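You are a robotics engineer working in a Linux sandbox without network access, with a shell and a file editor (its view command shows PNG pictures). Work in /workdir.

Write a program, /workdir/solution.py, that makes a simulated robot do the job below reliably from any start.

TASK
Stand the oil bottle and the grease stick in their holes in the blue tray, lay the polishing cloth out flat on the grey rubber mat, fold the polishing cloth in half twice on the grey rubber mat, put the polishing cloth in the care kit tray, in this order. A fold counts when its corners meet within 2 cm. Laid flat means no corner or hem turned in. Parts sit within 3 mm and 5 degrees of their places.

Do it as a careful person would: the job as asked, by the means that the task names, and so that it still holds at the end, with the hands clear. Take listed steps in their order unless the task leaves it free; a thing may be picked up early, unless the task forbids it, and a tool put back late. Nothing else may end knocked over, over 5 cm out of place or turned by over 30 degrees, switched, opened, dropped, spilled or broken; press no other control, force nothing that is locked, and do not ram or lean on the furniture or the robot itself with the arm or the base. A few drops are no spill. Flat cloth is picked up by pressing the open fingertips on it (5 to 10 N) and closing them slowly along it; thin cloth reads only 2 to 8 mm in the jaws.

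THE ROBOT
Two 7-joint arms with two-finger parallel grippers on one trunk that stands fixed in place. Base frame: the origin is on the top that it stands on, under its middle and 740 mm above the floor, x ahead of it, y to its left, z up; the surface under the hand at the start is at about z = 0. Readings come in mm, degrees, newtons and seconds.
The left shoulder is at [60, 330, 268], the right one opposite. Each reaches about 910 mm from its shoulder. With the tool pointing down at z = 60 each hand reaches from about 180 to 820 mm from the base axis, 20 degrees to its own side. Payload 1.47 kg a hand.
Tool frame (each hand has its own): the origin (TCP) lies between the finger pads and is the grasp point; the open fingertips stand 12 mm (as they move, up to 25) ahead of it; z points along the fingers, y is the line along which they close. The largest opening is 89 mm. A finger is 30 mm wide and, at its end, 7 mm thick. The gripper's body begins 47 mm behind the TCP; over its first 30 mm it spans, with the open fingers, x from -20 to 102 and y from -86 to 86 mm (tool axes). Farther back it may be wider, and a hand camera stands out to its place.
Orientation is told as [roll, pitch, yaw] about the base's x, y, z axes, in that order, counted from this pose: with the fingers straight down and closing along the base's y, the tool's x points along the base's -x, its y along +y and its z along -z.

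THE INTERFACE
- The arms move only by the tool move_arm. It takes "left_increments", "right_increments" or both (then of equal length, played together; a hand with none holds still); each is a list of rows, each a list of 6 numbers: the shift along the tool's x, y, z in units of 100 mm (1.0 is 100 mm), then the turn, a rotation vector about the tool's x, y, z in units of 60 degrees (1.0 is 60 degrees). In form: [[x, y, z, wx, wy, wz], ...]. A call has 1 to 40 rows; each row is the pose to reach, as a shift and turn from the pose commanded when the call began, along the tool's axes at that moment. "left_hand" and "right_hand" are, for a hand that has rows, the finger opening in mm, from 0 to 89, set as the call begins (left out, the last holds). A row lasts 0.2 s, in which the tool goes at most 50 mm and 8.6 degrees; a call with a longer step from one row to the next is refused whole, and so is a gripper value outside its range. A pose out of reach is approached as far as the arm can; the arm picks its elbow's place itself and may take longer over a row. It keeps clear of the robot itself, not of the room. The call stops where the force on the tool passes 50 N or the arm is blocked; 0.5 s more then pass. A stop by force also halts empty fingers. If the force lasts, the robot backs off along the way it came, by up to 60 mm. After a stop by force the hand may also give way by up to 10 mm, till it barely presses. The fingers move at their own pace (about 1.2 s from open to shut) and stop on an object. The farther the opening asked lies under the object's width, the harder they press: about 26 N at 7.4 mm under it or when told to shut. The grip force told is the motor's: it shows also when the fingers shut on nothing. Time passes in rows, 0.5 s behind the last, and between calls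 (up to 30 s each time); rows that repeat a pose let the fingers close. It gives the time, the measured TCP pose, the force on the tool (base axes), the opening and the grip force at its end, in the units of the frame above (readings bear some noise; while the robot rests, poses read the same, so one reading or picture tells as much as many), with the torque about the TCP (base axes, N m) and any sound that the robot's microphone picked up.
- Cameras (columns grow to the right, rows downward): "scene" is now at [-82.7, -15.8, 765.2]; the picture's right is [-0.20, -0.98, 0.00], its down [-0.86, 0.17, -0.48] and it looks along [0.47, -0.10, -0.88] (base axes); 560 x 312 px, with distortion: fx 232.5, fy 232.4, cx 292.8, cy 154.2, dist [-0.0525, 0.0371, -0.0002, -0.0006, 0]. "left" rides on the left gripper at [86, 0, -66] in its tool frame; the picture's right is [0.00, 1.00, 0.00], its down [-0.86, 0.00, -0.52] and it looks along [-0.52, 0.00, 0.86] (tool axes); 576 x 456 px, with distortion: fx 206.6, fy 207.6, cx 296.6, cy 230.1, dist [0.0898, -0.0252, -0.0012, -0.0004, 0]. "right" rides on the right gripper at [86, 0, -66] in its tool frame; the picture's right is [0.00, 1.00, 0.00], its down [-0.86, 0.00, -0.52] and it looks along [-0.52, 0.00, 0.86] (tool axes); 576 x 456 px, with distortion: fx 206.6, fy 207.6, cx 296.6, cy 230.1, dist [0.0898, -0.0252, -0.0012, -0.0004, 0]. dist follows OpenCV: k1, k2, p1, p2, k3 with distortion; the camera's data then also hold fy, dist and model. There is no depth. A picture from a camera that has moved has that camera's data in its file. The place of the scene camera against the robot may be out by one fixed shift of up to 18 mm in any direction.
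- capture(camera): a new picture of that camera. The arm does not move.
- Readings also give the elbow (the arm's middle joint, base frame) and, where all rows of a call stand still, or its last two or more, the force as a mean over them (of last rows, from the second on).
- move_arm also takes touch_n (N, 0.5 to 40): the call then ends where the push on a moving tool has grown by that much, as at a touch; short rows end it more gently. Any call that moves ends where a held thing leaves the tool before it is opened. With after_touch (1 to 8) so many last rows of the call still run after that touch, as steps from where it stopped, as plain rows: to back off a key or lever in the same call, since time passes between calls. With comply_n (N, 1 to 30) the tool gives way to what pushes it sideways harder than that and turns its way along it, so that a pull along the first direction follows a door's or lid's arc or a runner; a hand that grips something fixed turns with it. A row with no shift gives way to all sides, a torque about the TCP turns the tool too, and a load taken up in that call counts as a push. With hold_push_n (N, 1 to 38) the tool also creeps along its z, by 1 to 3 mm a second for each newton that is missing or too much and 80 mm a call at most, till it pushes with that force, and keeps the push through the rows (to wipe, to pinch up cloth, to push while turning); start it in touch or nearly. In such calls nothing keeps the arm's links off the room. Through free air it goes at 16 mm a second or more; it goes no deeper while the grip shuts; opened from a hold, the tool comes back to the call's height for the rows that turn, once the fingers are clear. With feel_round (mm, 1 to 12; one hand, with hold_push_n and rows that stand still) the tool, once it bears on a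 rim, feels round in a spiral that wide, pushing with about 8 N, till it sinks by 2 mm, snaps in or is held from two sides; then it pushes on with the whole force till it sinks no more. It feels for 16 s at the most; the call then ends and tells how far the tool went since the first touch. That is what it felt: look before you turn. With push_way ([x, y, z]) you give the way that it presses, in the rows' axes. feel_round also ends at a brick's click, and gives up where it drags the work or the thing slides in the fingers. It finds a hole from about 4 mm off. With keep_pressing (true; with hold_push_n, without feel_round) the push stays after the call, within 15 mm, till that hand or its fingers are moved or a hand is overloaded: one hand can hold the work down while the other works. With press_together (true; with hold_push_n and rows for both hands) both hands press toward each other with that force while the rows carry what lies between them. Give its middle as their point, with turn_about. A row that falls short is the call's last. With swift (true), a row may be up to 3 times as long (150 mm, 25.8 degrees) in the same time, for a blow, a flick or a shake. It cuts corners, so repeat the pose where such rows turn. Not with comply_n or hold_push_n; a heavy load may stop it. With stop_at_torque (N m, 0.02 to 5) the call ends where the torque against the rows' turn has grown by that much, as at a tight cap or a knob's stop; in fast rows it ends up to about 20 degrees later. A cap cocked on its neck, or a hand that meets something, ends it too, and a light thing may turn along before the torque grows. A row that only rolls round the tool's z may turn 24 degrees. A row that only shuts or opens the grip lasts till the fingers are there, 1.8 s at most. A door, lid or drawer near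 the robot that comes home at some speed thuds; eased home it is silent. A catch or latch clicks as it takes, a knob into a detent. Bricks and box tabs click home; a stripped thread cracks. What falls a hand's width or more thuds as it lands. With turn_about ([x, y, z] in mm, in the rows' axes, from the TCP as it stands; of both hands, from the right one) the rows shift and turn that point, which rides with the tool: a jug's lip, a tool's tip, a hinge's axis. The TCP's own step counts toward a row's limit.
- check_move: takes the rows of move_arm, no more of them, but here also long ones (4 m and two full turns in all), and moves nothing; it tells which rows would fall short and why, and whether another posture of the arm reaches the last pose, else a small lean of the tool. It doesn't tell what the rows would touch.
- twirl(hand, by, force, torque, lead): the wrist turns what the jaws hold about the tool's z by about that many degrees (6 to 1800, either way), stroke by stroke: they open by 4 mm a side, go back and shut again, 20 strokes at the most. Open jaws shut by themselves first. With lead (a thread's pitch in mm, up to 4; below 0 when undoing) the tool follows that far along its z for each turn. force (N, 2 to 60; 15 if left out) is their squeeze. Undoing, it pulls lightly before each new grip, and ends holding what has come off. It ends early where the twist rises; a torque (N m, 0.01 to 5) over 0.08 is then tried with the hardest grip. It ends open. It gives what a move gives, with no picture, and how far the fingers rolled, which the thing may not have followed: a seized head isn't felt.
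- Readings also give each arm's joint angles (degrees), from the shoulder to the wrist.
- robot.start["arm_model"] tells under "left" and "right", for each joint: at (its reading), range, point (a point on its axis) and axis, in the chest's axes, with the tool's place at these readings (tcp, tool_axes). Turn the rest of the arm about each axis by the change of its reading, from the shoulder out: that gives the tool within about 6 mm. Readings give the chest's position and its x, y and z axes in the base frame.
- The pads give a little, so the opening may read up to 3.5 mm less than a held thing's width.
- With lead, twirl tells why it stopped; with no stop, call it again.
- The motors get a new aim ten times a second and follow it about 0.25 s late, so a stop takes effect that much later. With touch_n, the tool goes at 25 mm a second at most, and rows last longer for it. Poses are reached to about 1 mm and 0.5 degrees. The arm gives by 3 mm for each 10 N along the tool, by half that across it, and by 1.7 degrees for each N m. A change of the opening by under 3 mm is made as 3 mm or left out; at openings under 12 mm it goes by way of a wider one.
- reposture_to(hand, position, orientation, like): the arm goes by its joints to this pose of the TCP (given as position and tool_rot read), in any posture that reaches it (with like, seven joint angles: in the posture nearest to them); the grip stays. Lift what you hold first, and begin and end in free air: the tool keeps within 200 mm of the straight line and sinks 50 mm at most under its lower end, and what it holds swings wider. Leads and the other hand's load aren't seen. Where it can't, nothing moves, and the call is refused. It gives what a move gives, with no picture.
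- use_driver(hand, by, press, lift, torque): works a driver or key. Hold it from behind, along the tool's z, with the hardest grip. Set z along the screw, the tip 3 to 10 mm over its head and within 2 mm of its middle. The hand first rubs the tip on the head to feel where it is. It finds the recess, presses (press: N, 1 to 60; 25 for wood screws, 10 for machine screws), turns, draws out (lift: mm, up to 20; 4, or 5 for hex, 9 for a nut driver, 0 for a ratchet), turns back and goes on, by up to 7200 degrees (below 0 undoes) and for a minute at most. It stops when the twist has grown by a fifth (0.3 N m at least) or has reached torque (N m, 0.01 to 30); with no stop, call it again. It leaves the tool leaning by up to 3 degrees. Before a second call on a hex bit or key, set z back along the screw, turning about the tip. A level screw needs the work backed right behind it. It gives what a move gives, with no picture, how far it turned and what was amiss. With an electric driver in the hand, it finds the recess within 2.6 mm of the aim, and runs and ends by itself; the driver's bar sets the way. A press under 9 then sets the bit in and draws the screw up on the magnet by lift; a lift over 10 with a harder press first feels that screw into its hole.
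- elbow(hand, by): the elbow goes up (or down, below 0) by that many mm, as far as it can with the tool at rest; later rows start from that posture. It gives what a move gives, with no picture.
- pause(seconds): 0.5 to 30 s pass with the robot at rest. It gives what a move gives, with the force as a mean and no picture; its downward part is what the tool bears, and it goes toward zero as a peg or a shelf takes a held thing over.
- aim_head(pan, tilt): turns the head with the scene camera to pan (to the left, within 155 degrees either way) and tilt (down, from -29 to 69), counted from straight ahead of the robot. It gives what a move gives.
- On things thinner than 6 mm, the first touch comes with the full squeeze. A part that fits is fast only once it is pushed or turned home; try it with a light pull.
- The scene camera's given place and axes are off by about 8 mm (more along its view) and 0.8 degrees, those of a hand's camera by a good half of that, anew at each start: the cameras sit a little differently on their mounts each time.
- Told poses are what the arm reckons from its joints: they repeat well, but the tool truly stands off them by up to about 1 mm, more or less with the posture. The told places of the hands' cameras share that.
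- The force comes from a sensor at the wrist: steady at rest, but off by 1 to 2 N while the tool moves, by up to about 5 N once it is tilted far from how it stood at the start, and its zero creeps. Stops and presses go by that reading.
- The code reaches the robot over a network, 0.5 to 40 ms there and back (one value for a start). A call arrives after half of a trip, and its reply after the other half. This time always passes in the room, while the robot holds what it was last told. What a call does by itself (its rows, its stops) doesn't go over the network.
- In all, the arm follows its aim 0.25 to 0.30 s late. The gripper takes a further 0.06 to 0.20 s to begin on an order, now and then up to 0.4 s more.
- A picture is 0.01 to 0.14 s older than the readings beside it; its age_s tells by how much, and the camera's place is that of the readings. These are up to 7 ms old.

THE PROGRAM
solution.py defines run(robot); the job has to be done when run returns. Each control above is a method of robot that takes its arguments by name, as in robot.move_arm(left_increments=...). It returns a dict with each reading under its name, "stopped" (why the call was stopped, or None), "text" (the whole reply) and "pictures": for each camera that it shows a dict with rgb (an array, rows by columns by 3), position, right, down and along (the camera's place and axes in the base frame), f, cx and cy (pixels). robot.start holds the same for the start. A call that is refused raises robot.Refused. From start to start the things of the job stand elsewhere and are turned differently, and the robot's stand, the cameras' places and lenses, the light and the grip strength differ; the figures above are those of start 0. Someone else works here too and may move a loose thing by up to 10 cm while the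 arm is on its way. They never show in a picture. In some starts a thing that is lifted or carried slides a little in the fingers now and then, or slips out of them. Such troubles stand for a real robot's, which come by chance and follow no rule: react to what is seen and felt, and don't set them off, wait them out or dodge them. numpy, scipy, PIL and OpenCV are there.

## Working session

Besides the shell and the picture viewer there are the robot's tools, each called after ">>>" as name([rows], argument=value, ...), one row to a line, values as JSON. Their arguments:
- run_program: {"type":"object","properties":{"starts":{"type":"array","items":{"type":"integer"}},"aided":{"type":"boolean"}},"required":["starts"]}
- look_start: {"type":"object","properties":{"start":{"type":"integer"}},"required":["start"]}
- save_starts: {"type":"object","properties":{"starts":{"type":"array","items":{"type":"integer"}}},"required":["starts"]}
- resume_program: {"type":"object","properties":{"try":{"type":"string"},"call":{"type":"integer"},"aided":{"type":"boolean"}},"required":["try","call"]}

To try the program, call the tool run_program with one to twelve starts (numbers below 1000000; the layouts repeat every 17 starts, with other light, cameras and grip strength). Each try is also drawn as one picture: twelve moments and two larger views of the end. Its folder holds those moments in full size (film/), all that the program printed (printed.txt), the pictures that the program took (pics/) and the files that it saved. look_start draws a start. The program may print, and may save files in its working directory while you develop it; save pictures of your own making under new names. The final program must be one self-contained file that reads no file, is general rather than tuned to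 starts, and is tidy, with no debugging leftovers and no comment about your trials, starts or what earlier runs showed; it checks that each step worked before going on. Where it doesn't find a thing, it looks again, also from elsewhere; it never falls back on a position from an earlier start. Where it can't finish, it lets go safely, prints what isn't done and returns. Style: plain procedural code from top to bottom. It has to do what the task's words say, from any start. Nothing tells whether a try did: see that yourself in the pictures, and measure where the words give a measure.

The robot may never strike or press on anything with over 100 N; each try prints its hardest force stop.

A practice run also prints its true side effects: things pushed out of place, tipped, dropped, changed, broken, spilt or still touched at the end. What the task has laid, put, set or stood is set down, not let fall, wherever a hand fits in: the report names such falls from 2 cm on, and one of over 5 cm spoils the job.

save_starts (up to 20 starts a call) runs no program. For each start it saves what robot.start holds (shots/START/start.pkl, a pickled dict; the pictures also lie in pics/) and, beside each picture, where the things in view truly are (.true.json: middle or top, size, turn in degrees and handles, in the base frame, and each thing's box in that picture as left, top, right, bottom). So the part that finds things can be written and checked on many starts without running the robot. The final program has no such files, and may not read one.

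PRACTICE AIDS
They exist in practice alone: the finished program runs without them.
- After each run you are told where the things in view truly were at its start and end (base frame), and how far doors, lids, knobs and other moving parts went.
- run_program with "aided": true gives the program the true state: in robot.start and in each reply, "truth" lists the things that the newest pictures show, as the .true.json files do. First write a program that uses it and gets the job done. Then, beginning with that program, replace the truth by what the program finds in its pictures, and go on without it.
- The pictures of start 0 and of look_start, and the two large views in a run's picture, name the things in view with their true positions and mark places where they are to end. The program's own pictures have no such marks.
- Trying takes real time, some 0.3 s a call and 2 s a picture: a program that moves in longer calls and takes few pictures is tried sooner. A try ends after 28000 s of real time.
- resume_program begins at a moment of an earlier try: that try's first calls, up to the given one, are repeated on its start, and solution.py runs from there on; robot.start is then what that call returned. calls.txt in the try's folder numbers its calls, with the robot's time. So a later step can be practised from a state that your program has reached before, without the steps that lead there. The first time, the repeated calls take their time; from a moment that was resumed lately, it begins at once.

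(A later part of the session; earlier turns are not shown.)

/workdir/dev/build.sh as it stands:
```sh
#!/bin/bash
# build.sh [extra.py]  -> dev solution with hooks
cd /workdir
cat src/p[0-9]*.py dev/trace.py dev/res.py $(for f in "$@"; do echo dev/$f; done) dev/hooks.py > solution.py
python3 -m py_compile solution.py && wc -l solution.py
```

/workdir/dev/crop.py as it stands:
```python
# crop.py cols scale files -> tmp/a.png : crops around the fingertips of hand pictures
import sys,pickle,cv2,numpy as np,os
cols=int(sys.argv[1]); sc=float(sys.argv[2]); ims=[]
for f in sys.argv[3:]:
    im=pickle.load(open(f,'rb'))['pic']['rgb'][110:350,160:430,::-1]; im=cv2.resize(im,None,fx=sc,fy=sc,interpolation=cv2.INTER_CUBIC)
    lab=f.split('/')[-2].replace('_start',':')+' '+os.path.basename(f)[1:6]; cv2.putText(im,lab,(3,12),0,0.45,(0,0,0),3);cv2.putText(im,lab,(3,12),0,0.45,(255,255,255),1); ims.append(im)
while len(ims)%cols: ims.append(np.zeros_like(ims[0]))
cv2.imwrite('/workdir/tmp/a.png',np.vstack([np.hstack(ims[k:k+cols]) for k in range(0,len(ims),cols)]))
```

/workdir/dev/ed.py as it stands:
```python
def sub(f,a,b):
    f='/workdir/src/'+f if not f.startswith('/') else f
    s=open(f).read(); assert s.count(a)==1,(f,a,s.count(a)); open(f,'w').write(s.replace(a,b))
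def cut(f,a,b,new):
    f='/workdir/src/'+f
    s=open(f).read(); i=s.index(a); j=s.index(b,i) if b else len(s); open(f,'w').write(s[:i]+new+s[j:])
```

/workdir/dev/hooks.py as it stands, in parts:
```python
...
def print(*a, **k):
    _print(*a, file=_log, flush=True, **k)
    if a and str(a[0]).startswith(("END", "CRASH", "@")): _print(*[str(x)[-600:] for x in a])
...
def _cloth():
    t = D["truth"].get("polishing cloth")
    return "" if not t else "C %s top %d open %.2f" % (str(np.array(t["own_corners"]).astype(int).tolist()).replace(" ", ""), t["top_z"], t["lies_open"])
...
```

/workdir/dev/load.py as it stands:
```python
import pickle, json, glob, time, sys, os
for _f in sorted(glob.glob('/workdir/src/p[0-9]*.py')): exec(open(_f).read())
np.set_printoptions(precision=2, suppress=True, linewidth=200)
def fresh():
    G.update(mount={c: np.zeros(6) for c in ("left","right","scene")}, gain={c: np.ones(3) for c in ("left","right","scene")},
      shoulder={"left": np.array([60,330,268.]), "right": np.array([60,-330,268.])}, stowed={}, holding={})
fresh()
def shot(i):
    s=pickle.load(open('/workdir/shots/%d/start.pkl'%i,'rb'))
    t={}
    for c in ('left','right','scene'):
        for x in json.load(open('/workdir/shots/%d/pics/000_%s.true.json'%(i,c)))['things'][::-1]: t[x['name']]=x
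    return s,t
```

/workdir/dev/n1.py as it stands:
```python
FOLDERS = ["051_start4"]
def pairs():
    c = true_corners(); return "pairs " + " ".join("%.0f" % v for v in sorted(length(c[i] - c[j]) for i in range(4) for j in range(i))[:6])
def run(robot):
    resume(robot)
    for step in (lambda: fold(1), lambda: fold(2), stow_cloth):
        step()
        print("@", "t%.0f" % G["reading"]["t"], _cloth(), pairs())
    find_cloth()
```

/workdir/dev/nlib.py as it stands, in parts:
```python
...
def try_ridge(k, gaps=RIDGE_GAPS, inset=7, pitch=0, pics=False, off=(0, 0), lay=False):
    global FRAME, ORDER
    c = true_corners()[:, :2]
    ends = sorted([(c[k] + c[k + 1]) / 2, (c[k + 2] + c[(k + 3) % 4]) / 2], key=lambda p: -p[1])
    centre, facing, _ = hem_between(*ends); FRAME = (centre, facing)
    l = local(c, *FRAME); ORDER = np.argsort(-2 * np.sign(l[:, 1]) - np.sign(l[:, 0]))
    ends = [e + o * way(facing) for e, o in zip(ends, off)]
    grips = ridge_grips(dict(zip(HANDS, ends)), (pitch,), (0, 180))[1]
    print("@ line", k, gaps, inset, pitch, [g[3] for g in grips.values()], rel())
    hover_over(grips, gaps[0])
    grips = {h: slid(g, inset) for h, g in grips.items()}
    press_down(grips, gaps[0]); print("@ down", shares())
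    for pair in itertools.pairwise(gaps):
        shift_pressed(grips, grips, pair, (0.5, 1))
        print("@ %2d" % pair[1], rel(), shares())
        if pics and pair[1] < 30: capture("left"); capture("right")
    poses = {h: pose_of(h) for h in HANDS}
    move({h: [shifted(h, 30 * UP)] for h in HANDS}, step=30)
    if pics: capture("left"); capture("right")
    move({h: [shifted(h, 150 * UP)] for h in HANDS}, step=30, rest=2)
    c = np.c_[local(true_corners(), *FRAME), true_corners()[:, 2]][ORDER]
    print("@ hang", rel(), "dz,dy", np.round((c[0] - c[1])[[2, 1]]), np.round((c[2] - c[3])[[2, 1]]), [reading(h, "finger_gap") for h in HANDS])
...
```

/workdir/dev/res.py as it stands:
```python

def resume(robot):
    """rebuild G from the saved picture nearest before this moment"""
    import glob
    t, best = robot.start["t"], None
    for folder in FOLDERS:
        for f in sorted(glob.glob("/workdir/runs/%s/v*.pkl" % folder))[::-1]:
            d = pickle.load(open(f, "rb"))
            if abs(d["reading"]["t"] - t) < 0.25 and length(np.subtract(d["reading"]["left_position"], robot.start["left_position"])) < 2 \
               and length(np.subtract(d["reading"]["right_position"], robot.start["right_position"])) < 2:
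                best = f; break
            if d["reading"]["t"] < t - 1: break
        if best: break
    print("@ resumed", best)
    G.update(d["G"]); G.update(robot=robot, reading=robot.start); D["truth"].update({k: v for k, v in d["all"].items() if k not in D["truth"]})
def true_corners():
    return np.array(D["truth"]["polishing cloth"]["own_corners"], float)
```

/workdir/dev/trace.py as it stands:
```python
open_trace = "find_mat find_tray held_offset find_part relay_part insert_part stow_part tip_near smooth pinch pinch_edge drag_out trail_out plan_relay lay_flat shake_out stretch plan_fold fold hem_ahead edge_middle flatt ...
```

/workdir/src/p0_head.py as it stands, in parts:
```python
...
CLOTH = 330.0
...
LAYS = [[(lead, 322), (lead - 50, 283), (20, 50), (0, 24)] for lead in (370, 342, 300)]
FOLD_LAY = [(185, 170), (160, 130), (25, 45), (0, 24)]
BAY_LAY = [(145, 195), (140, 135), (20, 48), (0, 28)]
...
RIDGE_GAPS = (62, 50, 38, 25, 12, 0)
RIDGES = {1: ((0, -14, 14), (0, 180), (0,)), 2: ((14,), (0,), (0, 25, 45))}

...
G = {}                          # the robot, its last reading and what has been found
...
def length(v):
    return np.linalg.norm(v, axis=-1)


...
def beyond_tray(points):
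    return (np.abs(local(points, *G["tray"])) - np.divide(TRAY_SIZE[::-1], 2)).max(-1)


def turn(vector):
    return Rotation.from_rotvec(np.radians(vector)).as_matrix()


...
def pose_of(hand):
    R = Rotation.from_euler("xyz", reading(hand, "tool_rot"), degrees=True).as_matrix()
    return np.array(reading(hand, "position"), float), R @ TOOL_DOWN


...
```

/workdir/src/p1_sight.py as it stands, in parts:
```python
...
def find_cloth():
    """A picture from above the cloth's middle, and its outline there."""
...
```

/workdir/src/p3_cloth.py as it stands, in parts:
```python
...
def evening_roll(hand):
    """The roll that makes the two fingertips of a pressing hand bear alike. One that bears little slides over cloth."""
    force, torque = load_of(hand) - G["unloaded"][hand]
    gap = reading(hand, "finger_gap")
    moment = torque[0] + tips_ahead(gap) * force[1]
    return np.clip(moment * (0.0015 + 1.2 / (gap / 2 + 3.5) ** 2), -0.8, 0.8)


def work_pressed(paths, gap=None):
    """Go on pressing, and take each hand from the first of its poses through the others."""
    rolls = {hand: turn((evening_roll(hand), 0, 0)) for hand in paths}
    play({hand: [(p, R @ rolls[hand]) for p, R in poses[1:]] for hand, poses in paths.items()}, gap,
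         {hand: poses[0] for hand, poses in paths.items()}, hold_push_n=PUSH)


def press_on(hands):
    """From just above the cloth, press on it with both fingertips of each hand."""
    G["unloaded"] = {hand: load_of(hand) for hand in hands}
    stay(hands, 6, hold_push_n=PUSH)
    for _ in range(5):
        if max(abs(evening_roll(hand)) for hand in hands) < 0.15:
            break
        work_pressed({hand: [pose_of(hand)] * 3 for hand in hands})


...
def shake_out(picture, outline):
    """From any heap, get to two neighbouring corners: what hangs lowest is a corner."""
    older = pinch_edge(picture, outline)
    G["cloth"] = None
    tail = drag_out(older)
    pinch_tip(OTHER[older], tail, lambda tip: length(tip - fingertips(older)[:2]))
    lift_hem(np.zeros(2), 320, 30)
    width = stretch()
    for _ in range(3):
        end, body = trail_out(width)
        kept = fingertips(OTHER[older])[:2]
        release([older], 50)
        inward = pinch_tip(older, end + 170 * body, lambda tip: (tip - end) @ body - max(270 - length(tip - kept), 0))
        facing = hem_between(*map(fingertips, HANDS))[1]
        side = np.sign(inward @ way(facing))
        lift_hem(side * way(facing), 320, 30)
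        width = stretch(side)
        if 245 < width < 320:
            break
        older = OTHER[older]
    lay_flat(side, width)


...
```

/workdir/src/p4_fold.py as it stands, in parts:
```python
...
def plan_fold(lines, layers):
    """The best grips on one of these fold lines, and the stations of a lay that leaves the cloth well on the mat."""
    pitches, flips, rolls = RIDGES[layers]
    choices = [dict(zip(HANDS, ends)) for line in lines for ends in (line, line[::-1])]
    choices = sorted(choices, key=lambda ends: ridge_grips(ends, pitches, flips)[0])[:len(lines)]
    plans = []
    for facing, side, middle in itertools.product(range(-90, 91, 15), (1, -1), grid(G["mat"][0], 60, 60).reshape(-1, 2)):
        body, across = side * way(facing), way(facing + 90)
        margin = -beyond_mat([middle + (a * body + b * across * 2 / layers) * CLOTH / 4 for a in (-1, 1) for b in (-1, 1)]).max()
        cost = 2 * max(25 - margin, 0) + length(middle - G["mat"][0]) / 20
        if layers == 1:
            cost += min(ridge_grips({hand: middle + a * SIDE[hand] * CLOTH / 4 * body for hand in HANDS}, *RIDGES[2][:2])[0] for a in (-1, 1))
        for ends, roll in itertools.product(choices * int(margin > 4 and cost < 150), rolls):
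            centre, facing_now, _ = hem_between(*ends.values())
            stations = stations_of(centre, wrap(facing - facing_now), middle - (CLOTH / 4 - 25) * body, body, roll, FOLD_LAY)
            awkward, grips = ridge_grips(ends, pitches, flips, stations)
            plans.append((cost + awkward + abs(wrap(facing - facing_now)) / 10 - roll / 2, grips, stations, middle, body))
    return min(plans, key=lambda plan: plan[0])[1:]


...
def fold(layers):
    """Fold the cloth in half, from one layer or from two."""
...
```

View /workdir/tmp/a.png

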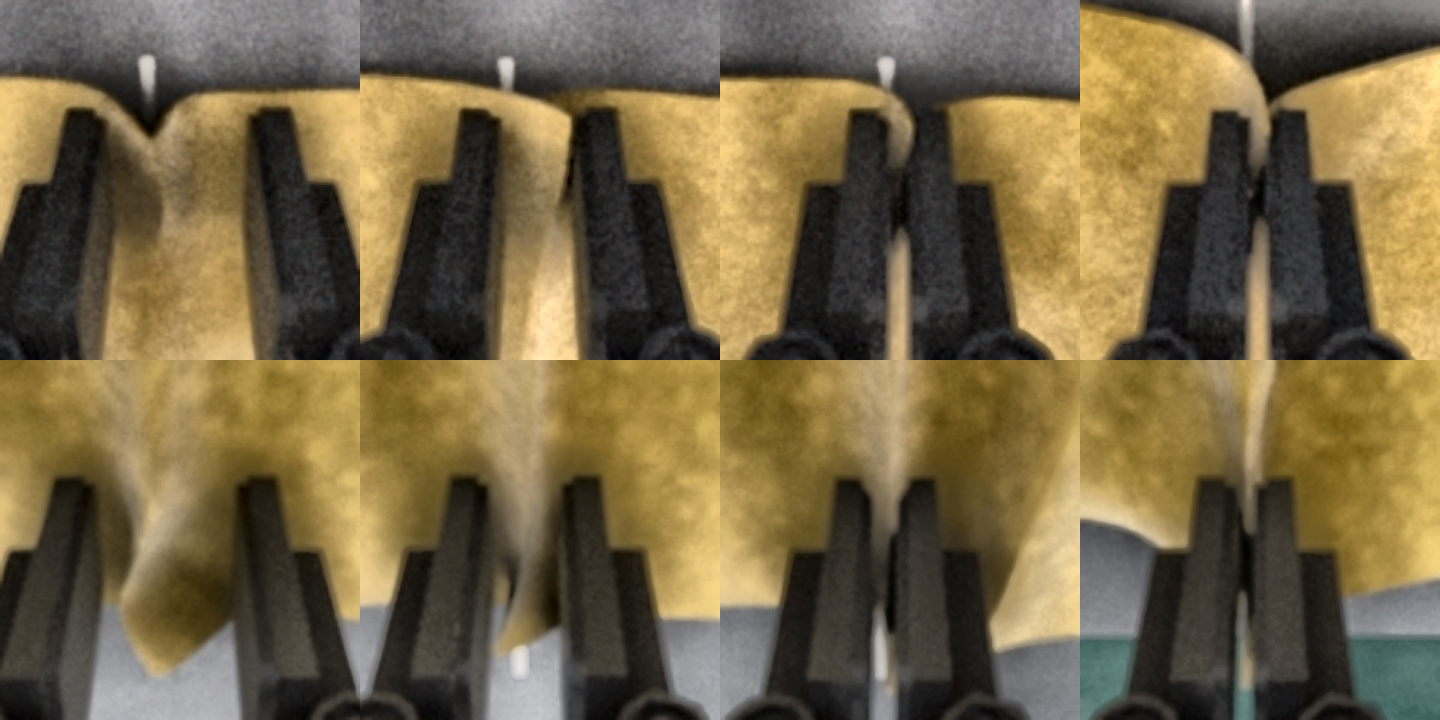

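```bash
cd /workdir; cat > dev/n2.py <<'EOF'
FOLDERS = ["051_start4"]
def run(robot):
    resume(robot); try_ridge(0, (42, 32, 22, 12, 0), pics=True)
EOF
dev/build.sh nlib.py n2.py
```

```text
1754 solution.py
```

>>> resume_program(try="051_start4", call=139, aided=true)

```text
start 4: the program ran to its end; ended at 284 s after 19 calls; force stops 0; side effects: ck cloth is still touched; picture: runs/064_start4/film.png
truly, at the start (base frame, mm): rail oil bottle middle [424.0, -268.0, 47.0], turned 171.0 degrees; grease stick middle [254.0, -351.0, 32.0], turned 160.0 degrees; polishing cloth middle [185.0, -189.0, 21.0], its own corners [[85.0, -235.0, 1.0], [143.0, -126.0, 1.0], [287.0, -209.0, 1.0], [263.0, -322.0, 1.0]], 32% lying open; grey rubber mat top [491.0, 4.0, 3.0], turned 45.0 degrees; care kit tray top [767.0, 223.0, 4.0], turned 45.0 degrees
truly, at the end (base frame, mm): rail oil bottle middle [616.0, 278.0, 53.0], turned -119.0 degrees; grease stick middle [712.0, 374.0, 38.0], turned -105.0 degrees; polishing cloth middle [498.0, 6.0, 104.0], its own corners [[624.0, 120.0, 26.0], [624.0, 111.0, 29.0], [378.0, -114.0, 27.0], [373.0, -101.0, 31.0]], 8% lying open; grey rubber mat top [491.0, 4.0, 3.0], turned 45.0 degrees; care kit tray top [767.0, 223.0, 4.0], turned 45.0 degrees; care kit tray middle [746.0, 244.0, 15.0], turned 45.0 degrees
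@ resumed /workdir/runs/051_start4/v032_l_look_at_cloth-find_cloth-flatt.pkl
@ line 0 (42, 32, 22, 12, 0) 7 0 [0, 180] ( 166  163 z10) (-166  173 z 4) ( 168 -171 z 4) (-168 -164 z 8) top 10
@ down l +0.07 N8 y-3.2 r -0.07 N8 y-1.1
@ 32 ( 166  163 z10) (-166  173 z 4) ( 168 -171 z 4) (-165 -165 z 8) top 10 l -0.44 N7 y+0.7 r -0.20 N8 y+0.1
@ 22 ( 163  164 z10) (-162  172 z 4) ( 163 -172 z 4) (-162 -165 z 8) top 14 l -0.09 N10 y-0.8 r +0.47 N7 y-0.2
@ 12 ( 158  165 z10) (-159  171 z 4) ( 159 -171 z 4) (-157 -165 z 8) top 17 l +0.15 N13 y-4.5 r -0.13 N10 y-0.2
@  0 ( 152  165 z11) (-150  173 z 4) ( 155 -170 z 4) (-152 -163 z 8) top 20 l -0.83 N8 y-1.1 r -0.47 N9 y-0.5
@ hang (  14  161 z29) (   7  167 z26) (   1 -172 z27) ( -12 -167 z31) top 194 dz,dy [ 3. -6.] [-4. -6.] [2.9, 2.5]
END C [[624,120,26],[624,111,29],[378,-114,27],[373,-101,31]] top 194 open 0.08 r [616 278  53] t0 g [712 374  38] t0 real 50
```

```bash
cd /workdir; sed -i 's/(42, 32, 22, 12, 0)/(34, 23, 12, 0)/' dev/n2.py; dev/build.sh nlib.py n2.py
```

```text
1754 solution.py
```

>>> resume_program(try="051_start4", call=139, aided=true)

```text
start 4: the program ran to its end; ended at 283 s after 19 calls; force stops 0; side effects: ck cloth is still touched; picture: runs/065_start4/film.png
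truly, at the start (base frame, mm): rail oil bottle middle [424.0, -268.0, 47.0], turned 171.0 degrees; grease stick middle [254.0, -351.0, 32.0], turned 160.0 degrees; polishing cloth middle [185.0, -189.0, 21.0], its own corners [[85.0, -235.0, 1.0], [143.0, -126.0, 1.0], [287.0, -209.0, 1.0], [263.0, -322.0, 1.0]], 32% lying open; grey rubber mat top [491.0, 4.0, 3.0], turned 45.0 degrees; care kit tray top [767.0, 223.0, 4.0], turned 45.0 degrees
truly, at the end (base frame, mm): rail oil bottle middle [616.0, 278.0, 53.0], turned -119.0 degrees; grease stick middle [712.0, 374.0, 38.0], turned -105.0 degrees; polishing cloth middle [467.0, -28.0, 56.0], its own corners [[449.0, 175.0, 4.0], [663.0, -56.0, 11.0], [349.0, -132.0, 41.0], [357.0, -130.0, 41.0]], 57% lying open; care kit tray top [767.0, 223.0, 4.0], turned 45.0 degrees; care kit tray middle [746.0, 244.0, 15.0], turned 45.0 degrees
@ resumed /workdir/runs/051_start4/v032_l_look_at_cloth-find_cloth-flatt.pkl
@ line 0 (34, 23, 12, 0) 7 0 [0, 180] ( 166  163 z10) (-166  173 z 4) ( 168 -171 z 4) (-168 -164 z 8) top 10
@ down l +0.17 N7 y-2.4 r +0.03 N10 y-0.5
@ 23 ( 166  163 z10) (-162  173 z 4) ( 165 -171 z 4) (-164 -164 z 8) top 12 l +0.00 N7 y+1.1 r +0.20 N9 y-0.3
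@ 12 ( 166  163 z10) (-161  172 z 4) ( 159 -173 z 4) (-158 -165 z 8) top 14 l +0.24 N10 y+0.1 r -0.11 N10 y+0.2
@  0 ( 166  161 z10) (-162  168 z 4) ( 152 -175 z 4) (-150 -167 z 8) top 15 l +0.25 N7 y+2.0 r -0.69 N8 y-0.9
@ hang ( 160   71 z11) (-155   81 z 4) (  -6 -205 z41) (  -2 -198 z41) top 198 dz,dy [  7. -10.] [ 0. -7.] [0.0, 2.9]
END C [[449,175,4],[663,-56,11],[349,-132,41],[357,-130,41]] top 198 open 0.57 r [616 278  53] t0 g [712 374  38] t0 real 40
```

```bash
cd /workdir
sed -i 's/print("@ %2d" % pair\[1\], rel(), shares())/print("@ %2d" % pair[1] if pair[1] == 0 else pair[1], rel(), shares())/; s/print("@ line"/print("line"/; s/print("@ down"/print("down"/' dev/nlib.py
cat > dev/n2.py <<'EOF'
FOLDERS = ["051_start4"]
def run(robot):
    resume(robot); try_ridge(0, (46, 35, 24, 12, 0), off=(4, -4))
EOF
dev/build.sh nlib.py n2.py
```

```text
1754 solution.py
```

>>> resume_program(try="051_start4", call=139, aided=true)

```text
start 4: the program ran to its end; ended at 287 s after 14 calls; force stops 0; side effects: ck cloth is still touched; picture: runs/066_start4/film.png
truly, at the start (base frame, mm): rail oil bottle middle [424.0, -268.0, 47.0], turned 171.0 degrees; grease stick middle [254.0, -351.0, 32.0], turned 160.0 degrees; polishing cloth middle [185.0, -189.0, 21.0], its own corners [[85.0, -235.0, 1.0], [143.0, -126.0, 1.0], [287.0, -209.0, 1.0], [263.0, -322.0, 1.0]], 32% lying open; grey rubber mat top [491.0, 4.0, 3.0], turned 45.0 degrees; care kit tray top [767.0, 223.0, 4.0], turned 45.0 degrees
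truly, at the end (base frame, mm): rail oil bottle middle [616.0, 278.0, 53.0], turned -119.0 degrees; grease stick middle [712.0, 374.0, 38.0], turned -105.0 degrees; polishing cloth middle [498.0, 7.0, 103.0], its own corners [[627.0, 117.0, 25.0], [627.0, 108.0, 28.0], [372.0, -106.0, 26.0], [370.0, -98.0, 29.0]], 8% lying open; grey rubber mat top [491.0, 4.0, 3.0], turned 45.0 degrees; care kit tray top [767.0, 223.0, 4.0], turned 45.0 degrees; care kit tray middle [746.0, 244.0, 15.0], turned 45.0 degrees
@ resumed /workdir/runs/051_start4/v032_l_look_at_cloth-find_cloth-flatt.pkl
@  0 ( 157  163 z11) (-146  176 z 4) ( 149 -173 z 4) (-154 -161 z 8) top 20 l +0.47 N7 y+0.7 r +0.48 N9 y+0.8
@ hang (  18  161 z28) (  12  167 z25) (  -9 -171 z26) ( -16 -167 z29) top 193 dz,dy [ 3. -6.] [-3. -4.] [2.5, 2.9]
END C [[627,117,25],[627,108,28],[372,-106,26],[370,-98,29]] top 193 open 0.08 r [616 278  53] t0 g [712 374  38] t0 real 42
```

```bash
cd /workdir; sed -i 's/off=(4, -4)/off=(-4, 4)/' dev/n2.py; dev/build.sh nlib.py n2.py
```

```text
1754 solution.py
```

>>> resume_program(try="051_start4", call=139, aided=true)

```text
start 4: the program ran to its end; ended at 288 s after 15 calls; force stops 0; side effects: ck cloth is still touched; picture: runs/067_start4/film.png
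truly, at the start (base frame, mm): rail oil bottle middle [424.0, -268.0, 47.0], turned 171.0 degrees; grease stick middle [254.0, -351.0, 32.0], turned 160.0 degrees; polishing cloth middle [185.0, -189.0, 21.0], its own corners [[85.0, -235.0, 1.0], [143.0, -126.0, 1.0], [287.0, -209.0, 1.0], [263.0, -322.0, 1.0]], 32% lying open; grey rubber mat top [491.0, 4.0, 3.0], turned 45.0 degrees; care kit tray top [767.0, 223.0, 4.0], turned 45.0 degrees
truly, at the end (base frame, mm): rail oil bottle middle [616.0, 278.0, 53.0], turned -119.0 degrees; grease stick middle [712.0, 374.0, 38.0], turned -105.0 degrees; polishing cloth middle [499.0, 6.0, 104.0], its own corners [[622.0, 124.0, 26.0], [620.0, 114.0, 28.0], [378.0, -115.0, 28.0], [378.0, -104.0, 31.0]], 8% lying open; grey rubber mat top [491.0, 4.0, 3.0], turned 45.0 degrees; care kit tray top [767.0, 223.0, 4.0], turned 45.0 degrees; care kit tray middle [746.0, 244.0, 15.0], turned 45.0 degrees
@ resumed /workdir/runs/051_start4/v032_l_look_at_cloth-find_cloth-flatt.pkl
@  0 ( 153  164 z10) (-145  176 z 4) ( 153 -172 z 4) (-147 -162 z 8) top 20 l -0.03 N7 y+3.7 r -0.26 N9 y-1.4
@ hang (   9  160 z28) (   3  169 z26) (   2 -173 z28) (  -6 -165 z31) top 196 dz,dy [ 2. -8.] [-3. -8.] [3.2, 2.9]
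END C [[622,124,26],[620,114,28],[378,-115,28],[378,-104,31]] top 196 open 0.08 r [616 278  53] t0 g [712 374  38] t0 real 41
```

```bash
cd /workdir; sed -i 's/^RIDGE_GAPS = .*/RIDGE_GAPS = (46, 35, 24, 12, 0)/' src/p0_head.py; dev/build.sh n1.py
```

```text
1727 solution.py
```

>>> resume_program(try="051_start4", call=139, aided=true)

```text
start 4: the program ran to its end; ended at 336 s after 47 calls; force stops 0; side effects: ck cloth is still touched; picture: runs/068_start4/film.png
truly, at the start (base frame, mm): rail oil bottle middle [424.0, -268.0, 47.0], turned 171.0 degrees; grease stick middle [254.0, -351.0, 32.0], turned 160.0 degrees; polishing cloth middle [185.0, -189.0, 21.0], its own corners [[85.0, -235.0, 1.0], [143.0, -126.0, 1.0], [287.0, -209.0, 1.0], [263.0, -322.0, 1.0]], 32% lying open; grey rubber mat top [491.0, 4.0, 3.0], turned 45.0 degrees; care kit tray top [767.0, 223.0, 4.0], turned 45.0 degrees
truly, at the end (base frame, mm): rail oil bottle middle [616.0, 278.0, 53.0], turned -119.0 degrees; grease stick middle [712.0, 374.0, 38.0], turned -105.0 degrees; polishing cloth middle [503.0, 6.0, 8.0], its own corners [[534.0, 111.0, 9.0], [537.0, 116.0, 5.0], [534.0, 118.0, 4.0], [521.0, 106.0, 4.0]], 26% lying open; grey rubber mat top [491.0, 4.0, 3.0], turned 45.0 degrees; care kit tray top [767.0, 223.0, 4.0], turned 45.0 degrees; care kit tray middle [746.0, 244.0, 15.0], turned 45.0 degrees
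@ resumed /workdir/runs/051_start4/v032_l_look_at_cloth-find_cloth-flatt.pkl
@ lying [7. 7. 8. 8.] 0.9743608170634657
@ t296 C [[593,167,5],[592,162,4],[301,-10,6],[315,1,14]] top 22 open 0.51 pairs 5 20 321 324 338 341
@ lying [ 6.  6. 16. 16.] 0.9499921932724082
CRASH ~^^^^^^^^^
  File "solution.py", line 1563, in fold
    lay_down({hand: ridge_pose(grip, 0, MAT_Z) for hand, grip in grips.items()}, stations)
    ~~~~~~~~^^^^^^^^^^^^^^^^^^^^^^^^^^^^^^^^^^^^^^^^^^^^^^^^^^^^^^^^^^^^^^^^^^^^^^^^^^^^^^
  File "solution.py", line 1521, in lay_down
    move({hand: [shifted(hand, -50 * pose_of(hand)[1][:, 2])] for hand in poses})
    ~~~~^^^^^^^^^^^^^^^^^^^^^^^^^^^^^^^^^^^^^^^^^^^^^^^^^^^^^^^^^^^^^^^^^^^^^^^^^
  File "solution.py", line 278, in move
    raise RuntimeError("the %s hand fell short of its aim" % hand)
RuntimeError: the left hand fell short of its aim

END C [[534,111,9],[537,116,5],[534,118,4],[521,106,4]] top 36 open 0.26 r [616 278  53] t0 g [712 374  38] t0 real 193
```

```bash
cd /workdir; grep -vE "^ *\[|edge_middle" runs/068_start4/log.txt | cut -c1-290 | sed -n '15,60p'; ls runs/068_start4/*.pkl; python3 dev/tv2.py 2 200 1 runs/068_start4/v004*.pkl runs/068_start4/v004*.pkl; cp tmp/a.png tmp/b.png; python3 dev/crop.py 2 1.5 runs/068_start4/v00[56]*.pkl; python3 -c "
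import cv2,numpy as np
a=cv2.imread('tmp/a.png');b=cv2.imread('tmp/b.png')[:,:401];a=cv2.copyMakeBorder(a,0,401-a.shape[0],0,0,0);cv2.imwrite('tmp/a.png',np.hstack([b,a]))"
```

```text
  278.8 move_arm<work_pressed | l [603.2 106.5  27.7] [   0    0 -136] F[-4  0 10] g47.1/3 | r [394.9 -95.1  27.9] [   0    0 -136] F[-2 -2 10] g46.4/2  C [[506,247,4],[732,4,10],[496,-232,4],[265,12,8]] top 10 open 1.00
  279.7 move_arm<work_pressed | l [603.2 106.7  27.8] [   0    0 -136] F[-3  0 10] g46.7/2 | r [395.  -95.1  28. ] [   0    0 -136] F[-3 -2  8] g46.4/2  C [[506,247,4],[732,4,10],[496,-232,4],[265,12,8]] top 10 open 1.00
  280.7 move_arm<work_pressed | l [603.3 106.4  27.8] [   0    0 -136] F[-3  0  7] g46.7/2 | r [395.1 -95.1  27.9] [   0    0 -136] F[-3 -2  8] g46.4/2  C [[506,247,4],[732,4,10],[496,-232,4],[265,12,8]] top 10 open 1.00
  281.6 move_arm<work_pressed | l [603.4 106.4  27.7] [   0    0 -136] F[-4  0  9] g47.1/3 | r [394.8 -94.7  28. ] [   0    0 -136] F[-3 -2  8] g46.0/1  C [[506,247,4],[732,4,10],[496,-232,4],[265,12,8]] top 10 open 1.00
  282.6 move_arm<work_pressed | l [604.7 106.5  29.3] [   0    0 -136] F[-1  0  8] g27.9/5 | r [395.9 -93.8  29.2] [   0    0 -136] F[-2 -1  9] g35.5/4  C [[514,242,4],[732,5,10],[496,-232,4],[268,11,8]] top 15 open 0.99
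  283.5 move_arm<work_pressed | l [604.5 106.8  29.4] [   0    0 -136] F[-1  0 10] g25.3/4 | r [396.5 -93.8  29.9] [   0    0 -136] F[-1 -2 10] g23.9/4  C [[515,241,4],[732,6,10],[492,-229,4],[269,10,8]] top 17 open 0.99
  285.0 move_arm<work_pressed | l [605.2 106.3  29.4] [   0    0 -136] F[-1  0  9] g11.6/3 | r [396.7 -93.5  30. ] [   0    0 -136] F[-1 -2 10] g13.7/4  C [[521,237,4],[728,11,10],[489,-226,4],[273,7,8]] top 19 open 0.96
  286.5 move_arm<work_pressed | l [605.5 106.1  29.3] [   1    0 -136] F[ 1 -1  8] g3.2/6 | r [396.7 -93.4  29.8] [   0    0 -136] F[0 0 7] g4.0/3  C [[523,235,4],[726,13,10],[485,-221,4],[278,4,8]] top 21 open 0.93
  289.9 move_arm<lay_down | l [551.1 187.5 190.9] [   0    0 -150] F[ 0  0 -1] g2.9/4 | r [300.8  41.6 193.1] [   0    0 -150] F[0 0 0] g2.5/28  C [[575,194,13],[573,182,16],[275,34,15],[277,42,18]] top 183 open 0.08
  292.9 move_arm<lay_down | l [646.   26.4  51.7] [   0    0 -150] F[ 0  0 -1] g2.9/5 | r [ 395.5 -119.2   51.9] [   0    0 -150] F[0 0 0] g2.5/28  C [[593,167,5],[592,161,4],[301,-10,5],[315,1,14]] top 42 open 0.48
  294.7 move_arm<release | l [645.9  26.5  51.6] [   0    0 -150] F[ 0  0 -1] g35.9/0 | r [ 395.4 -118.1   51.8] [   0    0 -150] F[0 0 0] g35.5/0  C [[593,167,5],[592,162,4],[301,-10,6],[315,1,14]] top 22 open 0.51
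  295.8 move_arm<lay_down | l [646.7  26.2 102. ] [   0    0 -150] F[ 0 -1  0] g35.9/0 | r [ 395.1 -118.5  101.7] [   0    0 -150] F[0 0 0] g35.5/0  C [[593,167,5],[592,162,4],[301,-10,6],[315,1,14]] top 22 open 0.51
>> fold (1) -> None (cpu 1.7, real 84)
@ t296 C [[593,167,5],[592,162,4],[301,-10,6],[315,1,14]] top 22 open 0.51 pairs 5 20 321 324 338 341
  296.7 move_arm<travel | r [ 395.  -118.8  150.2] [   0    0 -150] F[0 0 0] g35.5/0  
  299.6 move_arm<travel | r [ 404.5 -489.7  300.5] [  0   0 152] F[0 0 0] g88.7/0  
  300.7 move_arm<travel | l [646.2  26.7 150.1] [   0    0 -150] F[ 0  0 -1] g35.9/0  
  302.5 move_arm<travel | l [540.8  34.1 344.5] [   0    0 -150] F[ 0  0 -1] g88.7/0  
  PIC v004_l_look_at_cloth-find_cloth-lying
@ lying [ 6.  6. 16. 16.] 0.9499921932724082
>> plan_fold ((([441.   82.2], [524.8 -64.7])), 2) -> ({left: ([441.   82.2], [ 0.5 -0.9], 14, 0), right: ([524.8 -64.7], [-0.5  0.9], 14, 0)}, (([482.9   8.8   3. ], <(3, 3)>), ([482.9   8.8 173. ], <(3, 3)>), ([522.2  28.2 173. ], <(3, 3)>), ([562.6  48.1 173. ], <(3, 3)>), ([601.9  67.5
  306.8 move_arm<travel | l [426.  109.9 135.9] [  0 -14 -60] F[0 0 0] g46.0/0 | r [542.3 -92.6 137. ] [  0 -14 120] F[ 0  0 -1] g46.4/0  
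  308.2 move_arm<hover_over | l [446.   74.3  68.3] [  0 -14 -60] F[0 0 0] g46.0/0 | r [519.9 -56.4  68.2] [  0 -14 120] F[ 0  0 -1] g46.4/0  C [[593,167,5],[592,162,4],[301,-10,6],[315,1,14]] top 22 open 0.51
  PIC v005_l_hem_ahead-bare_lower_hem-fold
>> hem_ahead (left, ([441.   82.2], [ 0.5 -0.9], 14, 0), 46) -> -0.25 (cpu 0.0, real 97)
  309.8 move_arm<press_down | l [441.7  80.1  33.3] [  0   0 -60] F[0 0 0] g46.0/0 | r [519.6 -55.8  36.5] [  0 -14 120] F[ 0  0 -1] g46.4/0  C [[593,167,5],[592,161,4],[301,-10,6],[315,1,14]] top 22 open 0.51
  312.3 move_arm<press_on | l [442.4  80.   28.9] [  0   0 -60] F[-3  2 10] g46.7/2 | r [520.2 -52.9  30.1] [  0 -14 120] F[-1 -1  7] g46.4/1  C [[594,164,5],[592,161,4],[301,-10,6],[315,1,15]] top 22 open 0.51
  313.2 move_arm<work_pressed | l [442.5  79.9  28.9] [  0   0 -60] F[-3  2 10] g46.4/2 | r [520.7 -52.5  29.9] [  0 -14 120] F[-1 -2  9] g46.4/2  C [[594,164,5],[592,161,4],[301,-10,6],[315,1,15]] top 22 open 0.51
  314.1 move_arm<work_pressed | l [442.6  80.   29. ] [  0   0 -60] F[-2  1  7] g46.4/1 | r [520.6 -52.7  29.9] [  0 -14 120] F[ 0 -1  8] g46.4/1  C [[594,164,5],[592,161,4],[301,-10,6],[315,1,15]] top 22 open 0.51
  315.1 move_arm<work_pressed | l [442.7  79.9  28.9] [  0   0 -60] F[-3  2  9] g46.7/2 | r [520.7 -52.5  29.9] [  0 -14 120] F[ 0 -2 10] g46.7/2  C [[594,164,5],[592,161,4],[301,-10,6],[315,1,15]] top 22 open 0.51
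  316.1 move_arm<work_pressed | l [442.7  79.9  28.9] [  0   0 -60] F[-3  2  9] g46.7/3 | r [520.6 -52.6  29.9] [  0 -14 120] F[ 0 -1  9] g46.4/1  C [[594,164,5],[592,161,4],[301,-10,6],[315,1,15]] top 22 open 0.51
  317.4 move_arm<work_pressed | l [450.7  68.4  28.9] [  0   0 -60] F[-2  4  9] g46.4/1 | r [520.6 -52.6  29.9] [  0 -14 120] F[ 0 -1  8] g46.4/1  C [[592,164,5],[592,161,4],[301,-10,5],[314,0,12]] top 19 open 0.50
  PIC v006_l_hem_ahead-bare_lower_hem-fold
>> hem_ahead (left, ([442.4  79.8], [ 0.5 -0.9], 0, 0), 46) -> 2.75 (cpu 0.0, real 128)
  318.4 move_arm<work_pressed | l [454.3  62.   28.8] [  0   0 -60] F[-2  3  8] g46.4/1 | r [520.8 -52.5  29.9] [  0 -14 120] F[ 0 -2 10] g46.7/2  C [[591,163,5],[592,161,4],[301,-10,6],[315,0,10]] top 18 open 0.51
  319.9 move_arm<work_pressed | l [451.2  66.6  30.7] [  0 -14 -60] F[-1  3  9] g46.4/1 | r [521.  -52.4  29.9] [  1 -14 120] F[ 1 -1  9] g46.4/1  C [[591,163,5],[592,161,4],[301,-10,6],[315,-1,10]] top 19 open 0.51
  321.0 move_arm<work_pressed | l [454.   68.1  31.7] [  0 -14 -60] F[2 4 9] g35.1/3 | r [519.3 -54.3  31.8] [  1 -14 119] F[-4 -4 13] g27.2/5  C [[592,155,6],[592,157,4],[302,-9,6],[316,-3,10]] top 26 open 0.49
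  321.9 move_arm<work_pressed | l [454.1  67.2  32.3] [  1 -14 -60] F[4 2 8] g24.3/2 | r [519.9 -54.   31.8] [  2 -14 120] F[-4 -4 10] g24.3/2  C [[588,154,6],[588,155,4],[306,-4,5],[319,1,10]] top 25 open 0.48
  323.4 move_arm<work_pressed | l [454.9  66.8  32.2] [  1 -14 -60] F[4 2 9] g12.7/3 | r [519.9 -53.8  31.9] [  3 -14 119] F[-4 -3 11] g13.7/5  C [[584,152,6],[582,153,4],[311,1,5],[324,5,10]] top 27 open 0.47
  324.9 move_arm<work_pressed | l [453.7  65.9  31.7] [  2 -14 -60] F[3 1 7] g3.2/17 | r [521.1 -52.7  31.8] [  3 -14 120] F[1 0 6] g2.5/8  C [[578,150,6],[577,151,4],[313,3,6],[326,6,10]] top 28 open 0.46
  329.9 move_arm<lay_down | l [548.9 115.5 185.6] [ 45 -10 -70] F[2 0 2] g2.9/28 | r [619.8  -6.3 186.1] [-45 -10 130] F[ 1  0 -1] g2.5/8  C [[580,135,32],[568,133,22],[558,136,14],[554,127,24]] top 182 open 0.09
  333.3 move_arm<lay_down | l [398.   24.8  51.4] [ 46 -10 -70] F[1 0 2] g2.9/28 | r [462.1 -98.6  46.4] [-46 -10 130] F[ 1  0 -1] g2.5/8  C [[534,112,9],[537,116,5],[534,118,4],[521,105,4]] top 43 open 0.25
     TEXT ["left hand out of reach, approached as far as the arm can: row 11 (row 11: the arm would meet the robot's body; short by 8.0 mm and 0.0 degrees)"] [133.5, 54.6, -67.3, 146.7, 20.2, 5.2, 173.4] [29.7, 12.3, -2.6, 142.5, 139.0, 25.3, -53.3]
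  335.0 move_arm<release | l [398.6  24.9  51.2] [ 46 -10 -70] F[1 0 2] g35.5/0 | r [462.1 -98.6  46.4] [-46 -10 130] F[ 1 -1 -1] g35.5/0  C [[534,111,9],[537,116,5],[534,118,4],[521,106,4]] top 36 open 0.26
  335.8 move_arm<lay_down | l [398.7  25.   51.2] [ 46 -10 -70] F[1 0 2] g35.5/0 | r [ 450.4 -112.    62.9] [-46 -10 130] F[ 1  0 -1] g35.5/0  C [[534,111,9],[537,116,5],[534,118,4],[521,106,4]] top 36 open 0.26
     TEXT ["left hand out of reach, approached as far as the arm can: row 1 (row 1: the arm would meet the robot's body; short by 25.0 mm and 0.0 degrees)"] [133.3, 54.6, -67.3, 146.7, 20.2, 5.1, 173.3] [28.9, 6.9, -2.5, 146.3, 135.7, 24.2, -50.6]
runs/068_start4/v001_l_look_at_cloth-find_cloth-lying.pkl
runs/068_start4/v002_l_hem_ahead-fold.pkl
runs/068_start4/v003_r_hem_ahead-fold.pkl
runs/068_start4/v004_l_look_at_cloth-find_cloth-lying.pkl
runs/068_start4/v005_l_hem_ahead-bare_lower_hem-fold.pkl
runs/068_start4/v006_l_hem_ahead-bare_lower_hem-fold.pkl
```

View /workdir/tmp/a.png

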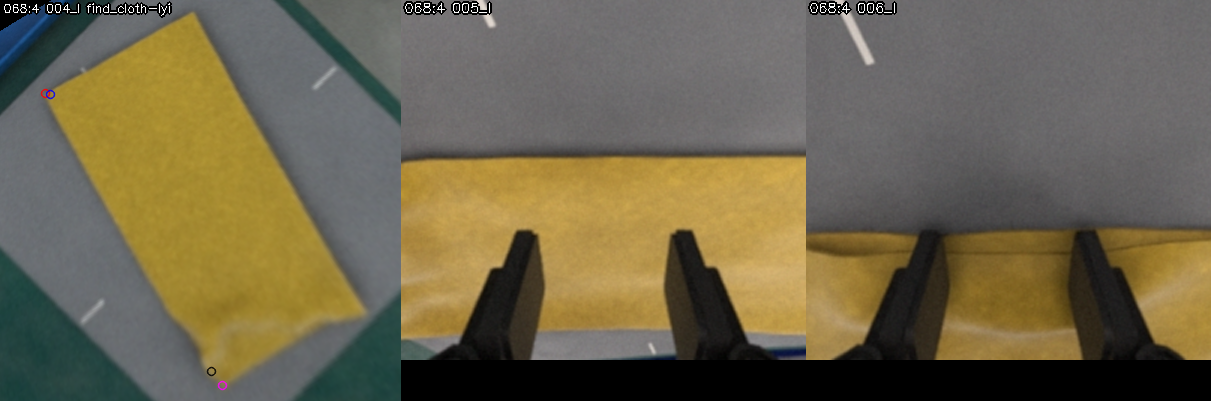

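```bash
cd /workdir; ls runs/068_start4/film; python3 - <<'EOF'
import cv2,glob,numpy as np
fs=sorted(glob.glob('runs/068_start4/film/*'))
ims=[cv2.imread(f) for f in fs]; print([i.shape for i in ims][:2])
ims=[cv2.resize(i[70:230,200:380],None,fx=2,fy=2,interpolation=cv2.INTER_CUBIC) for i in ims[:12]]
while len(ims)%4: ims.append(ims[0]*0)
cv2.imwrite('tmp/a.png',np.vstack([np.hstack(ims[k:k+4]) for k in range(0,len(ims),4)]))
EOF
```

```text
00_265s.png
01_265s.png
02_280s.png
03_280s.png
04_295s.png
05_295s.png
06_312s.png
07_312s.png
08_330s.png
09_330s.png
10_336s.png
11_336s.png
[(400, 640, 3), (400, 640, 3)]
```

View /workdir/tmp/a.png

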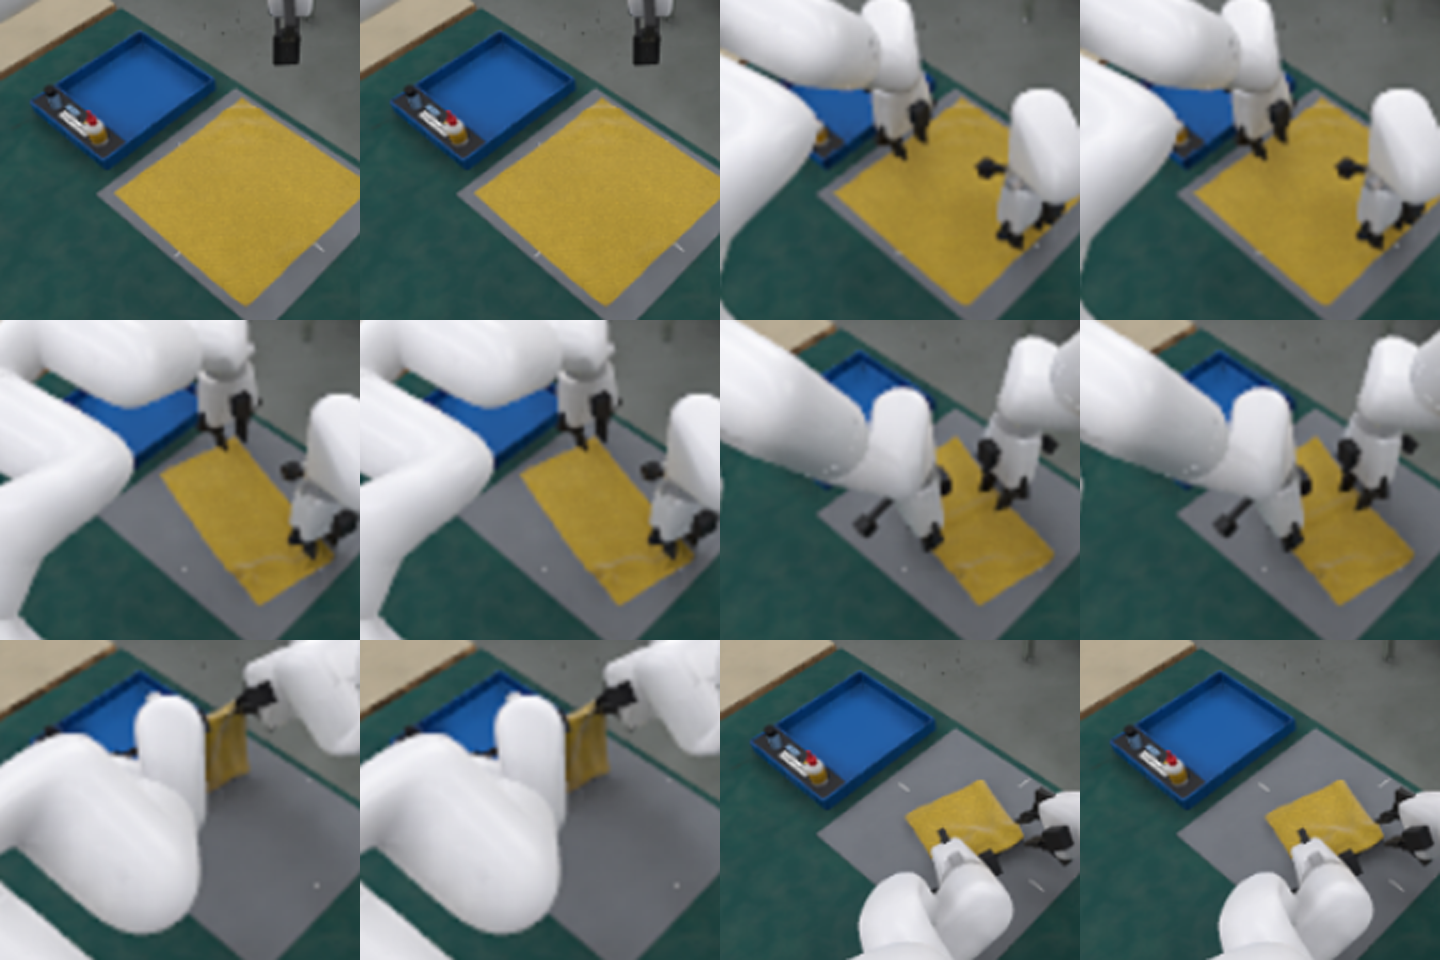

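```bash
cd /workdir; cat > tmp/e.py <<'EOF'
exec(open('dev/ed.py').read())
sub('p0_head.py','FOLD_LAY = [(185, 170), (160, 130), (25, 45), (0, 24)]','FOLD_LAY = [(235, 175), (190, 150), (150, 118), (40, 45), (0, 24)]')
sub('p0_head.py','(0, 25, 45))}','(0,))}')
sub('p3_cloth.py','''    for _ in range(5):
        if max(abs(evening_roll(hand)) for hand in hands) < 0.15:
            break
        work_pressed({hand: [pose_of(hand)] * 3 for hand in hands})''','''    for _ in range(3):
        if max(abs(evening_roll(hand)) for hand in hands) < 0.25:
            break
        work_pressed({hand: [pose_of(hand)] * 3 for hand in hands}, most=0.8)''')
sub('p3_cloth.py','return np.clip(moment * (0.0015 + 1.2 / (gap / 2 + 3.5) ** 2), -0.8, 0.8)','return moment * (0.0012 + 0.8 / (gap / 2 + 3.5) ** 2)')
sub('p3_cloth.py','def work_pressed(paths, gap=None):','def work_pressed(paths, gap=None, most=0.3):')
sub('p3_cloth.py','turn((evening_roll(hand), 0, 0))','turn((np.clip(evening_roll(hand), -most, most), 0, 0))')
sub('p4_fold.py','''            plans.append((cost + awkward''','''            awkward += 3 * max(30 - beyond_tray([stations[4][0][:2] + a * across * CLOTH / 2 / layers for a in (-1, 1)]).min(), 0)
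            plans.append((cost + awkward''')
EOF
python3 tmp/e.py; cat > dev/n1.py <<'EOF'
FOLDERS = ["051_start4"]
def pairs():
    c = true_corners(); return "pairs " + " ".join("%.0f" % v for v in sorted(length(c[i] - c[j]) for i in range(4) for j in range(i))[:6])
def run(robot):
    resume(robot)
    for rows in ([[0.2, 0, 0, 0, 0, 0]], [[0.2, 0, 0, 0, 0, 0], [9, 0, 0, 0, 0, 0]]):
        r = robot.check_move(left_increments=rows, right_increments=rows); print("@", {k: v for k, v in r.items() if k not in ("truth", "pictures")})
    for step in (lambda: fold(1), lambda: fold(2), stow_cloth):
        step()
        print("@", "t%.0f" % G["reading"]["t"], _cloth(), pairs())
    find_cloth()
EOF
dev/build.sh n1.py
```

```text
1730 solution.py
```

>>> resume_program(try="051_start4", call=139, aided=true)

```text
start 4: the program ran to its end; ended at 369 s after 62 calls; force stops 0; side effects: none; picture: runs/069_start4/film.png
truly, at the start (base frame, mm): rail oil bottle middle [424.0, -268.0, 47.0], turned 171.0 degrees; grease stick middle [254.0, -351.0, 32.0], turned 160.0 degrees; polishing cloth middle [185.0, -189.0, 21.0], its own corners [[85.0, -235.0, 1.0], [143.0, -126.0, 1.0], [287.0, -209.0, 1.0], [263.0, -322.0, 1.0]], 32% lying open; grey rubber mat top [491.0, 4.0, 3.0], turned 45.0 degrees; care kit tray top [767.0, 223.0, 4.0], turned 45.0 degrees
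truly, at the end (base frame, mm): rail oil bottle middle [616.0, 278.0, 53.0], turned -119.0 degrees; grease stick middle [712.0, 374.0, 38.0], turned -105.0 degrees; polishing cloth middle [757.0, 222.0, 13.0], its own corners [[836.0, 188.0, 5.0], [859.0, 219.0, 5.0], [870.0, 220.0, 7.0], [861.0, 229.0, 14.0]], 25% lying open; grey rubber mat top [491.0, 4.0, 3.0], turned 45.0 degrees; care kit tray top [767.0, 223.0, 4.0], turned 45.0 degrees; care kit tray middle [746.0, 244.0, 15.0], turned 45.0 degrees
@ resumed /workdir/runs/051_start4/v032_l_look_at_cloth-find_cloth-flatt.pkl
@ {'stopped': None, 'text': 'every row is in reach', 'every row is in reach': ''}
@ would fall short: row 2 (row 2: the arm is stretched; short by 815.0 mm and 0.0 degrees; no clear posture reaches the last pose from here)\nright hand would fall short: row 2 (row 2: the arm is stretched; short by 617.0 mm and 0.0 degrees; no clear posture reaches the last pose from here)', 'left hand would fall short': 'row 2 (row 2: the arm is stretched; short by 815.0 mm and 0.0 degrees; no clear posture reaches the last pose from here)', 'right hand would fall short': 'row 2 (row 2: the arm is stretched; short by 617.0 mm and 0.0 degrees; no clear posture reaches the last pose from here)'}
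@ lying [7. 7. 8. 8.] 0.9752291791871239
@ t295 C [[597,163,4],[595,158,4],[301,-3,6],[305,1,10]] top 15 open 0.52 pairs 5 7 330 334 335 339
@ lying [ 7.  7. 13. 13.] 0.9554875219935774
@ t332 C [[404,49,4],[398,54,5],[380,62,5],[394,47,13]] top 35 open 0.27 pairs 8 11 14 20 22 27
@ lying [ 9.  9. 13. 13.] 0.9575164543421472
@ t365 C [[836,188,5],[859,219,5],[870,220,7],[861,229,14]] top 31 open 0.25 pairs 11 14 15 39 47 49
END C [[836,188,5],[859,219,5],[870,220,7],[861,229,14]] top 31 open 0.25 r [616 278  53] t0 g [712 374  38] t0 real 269
```

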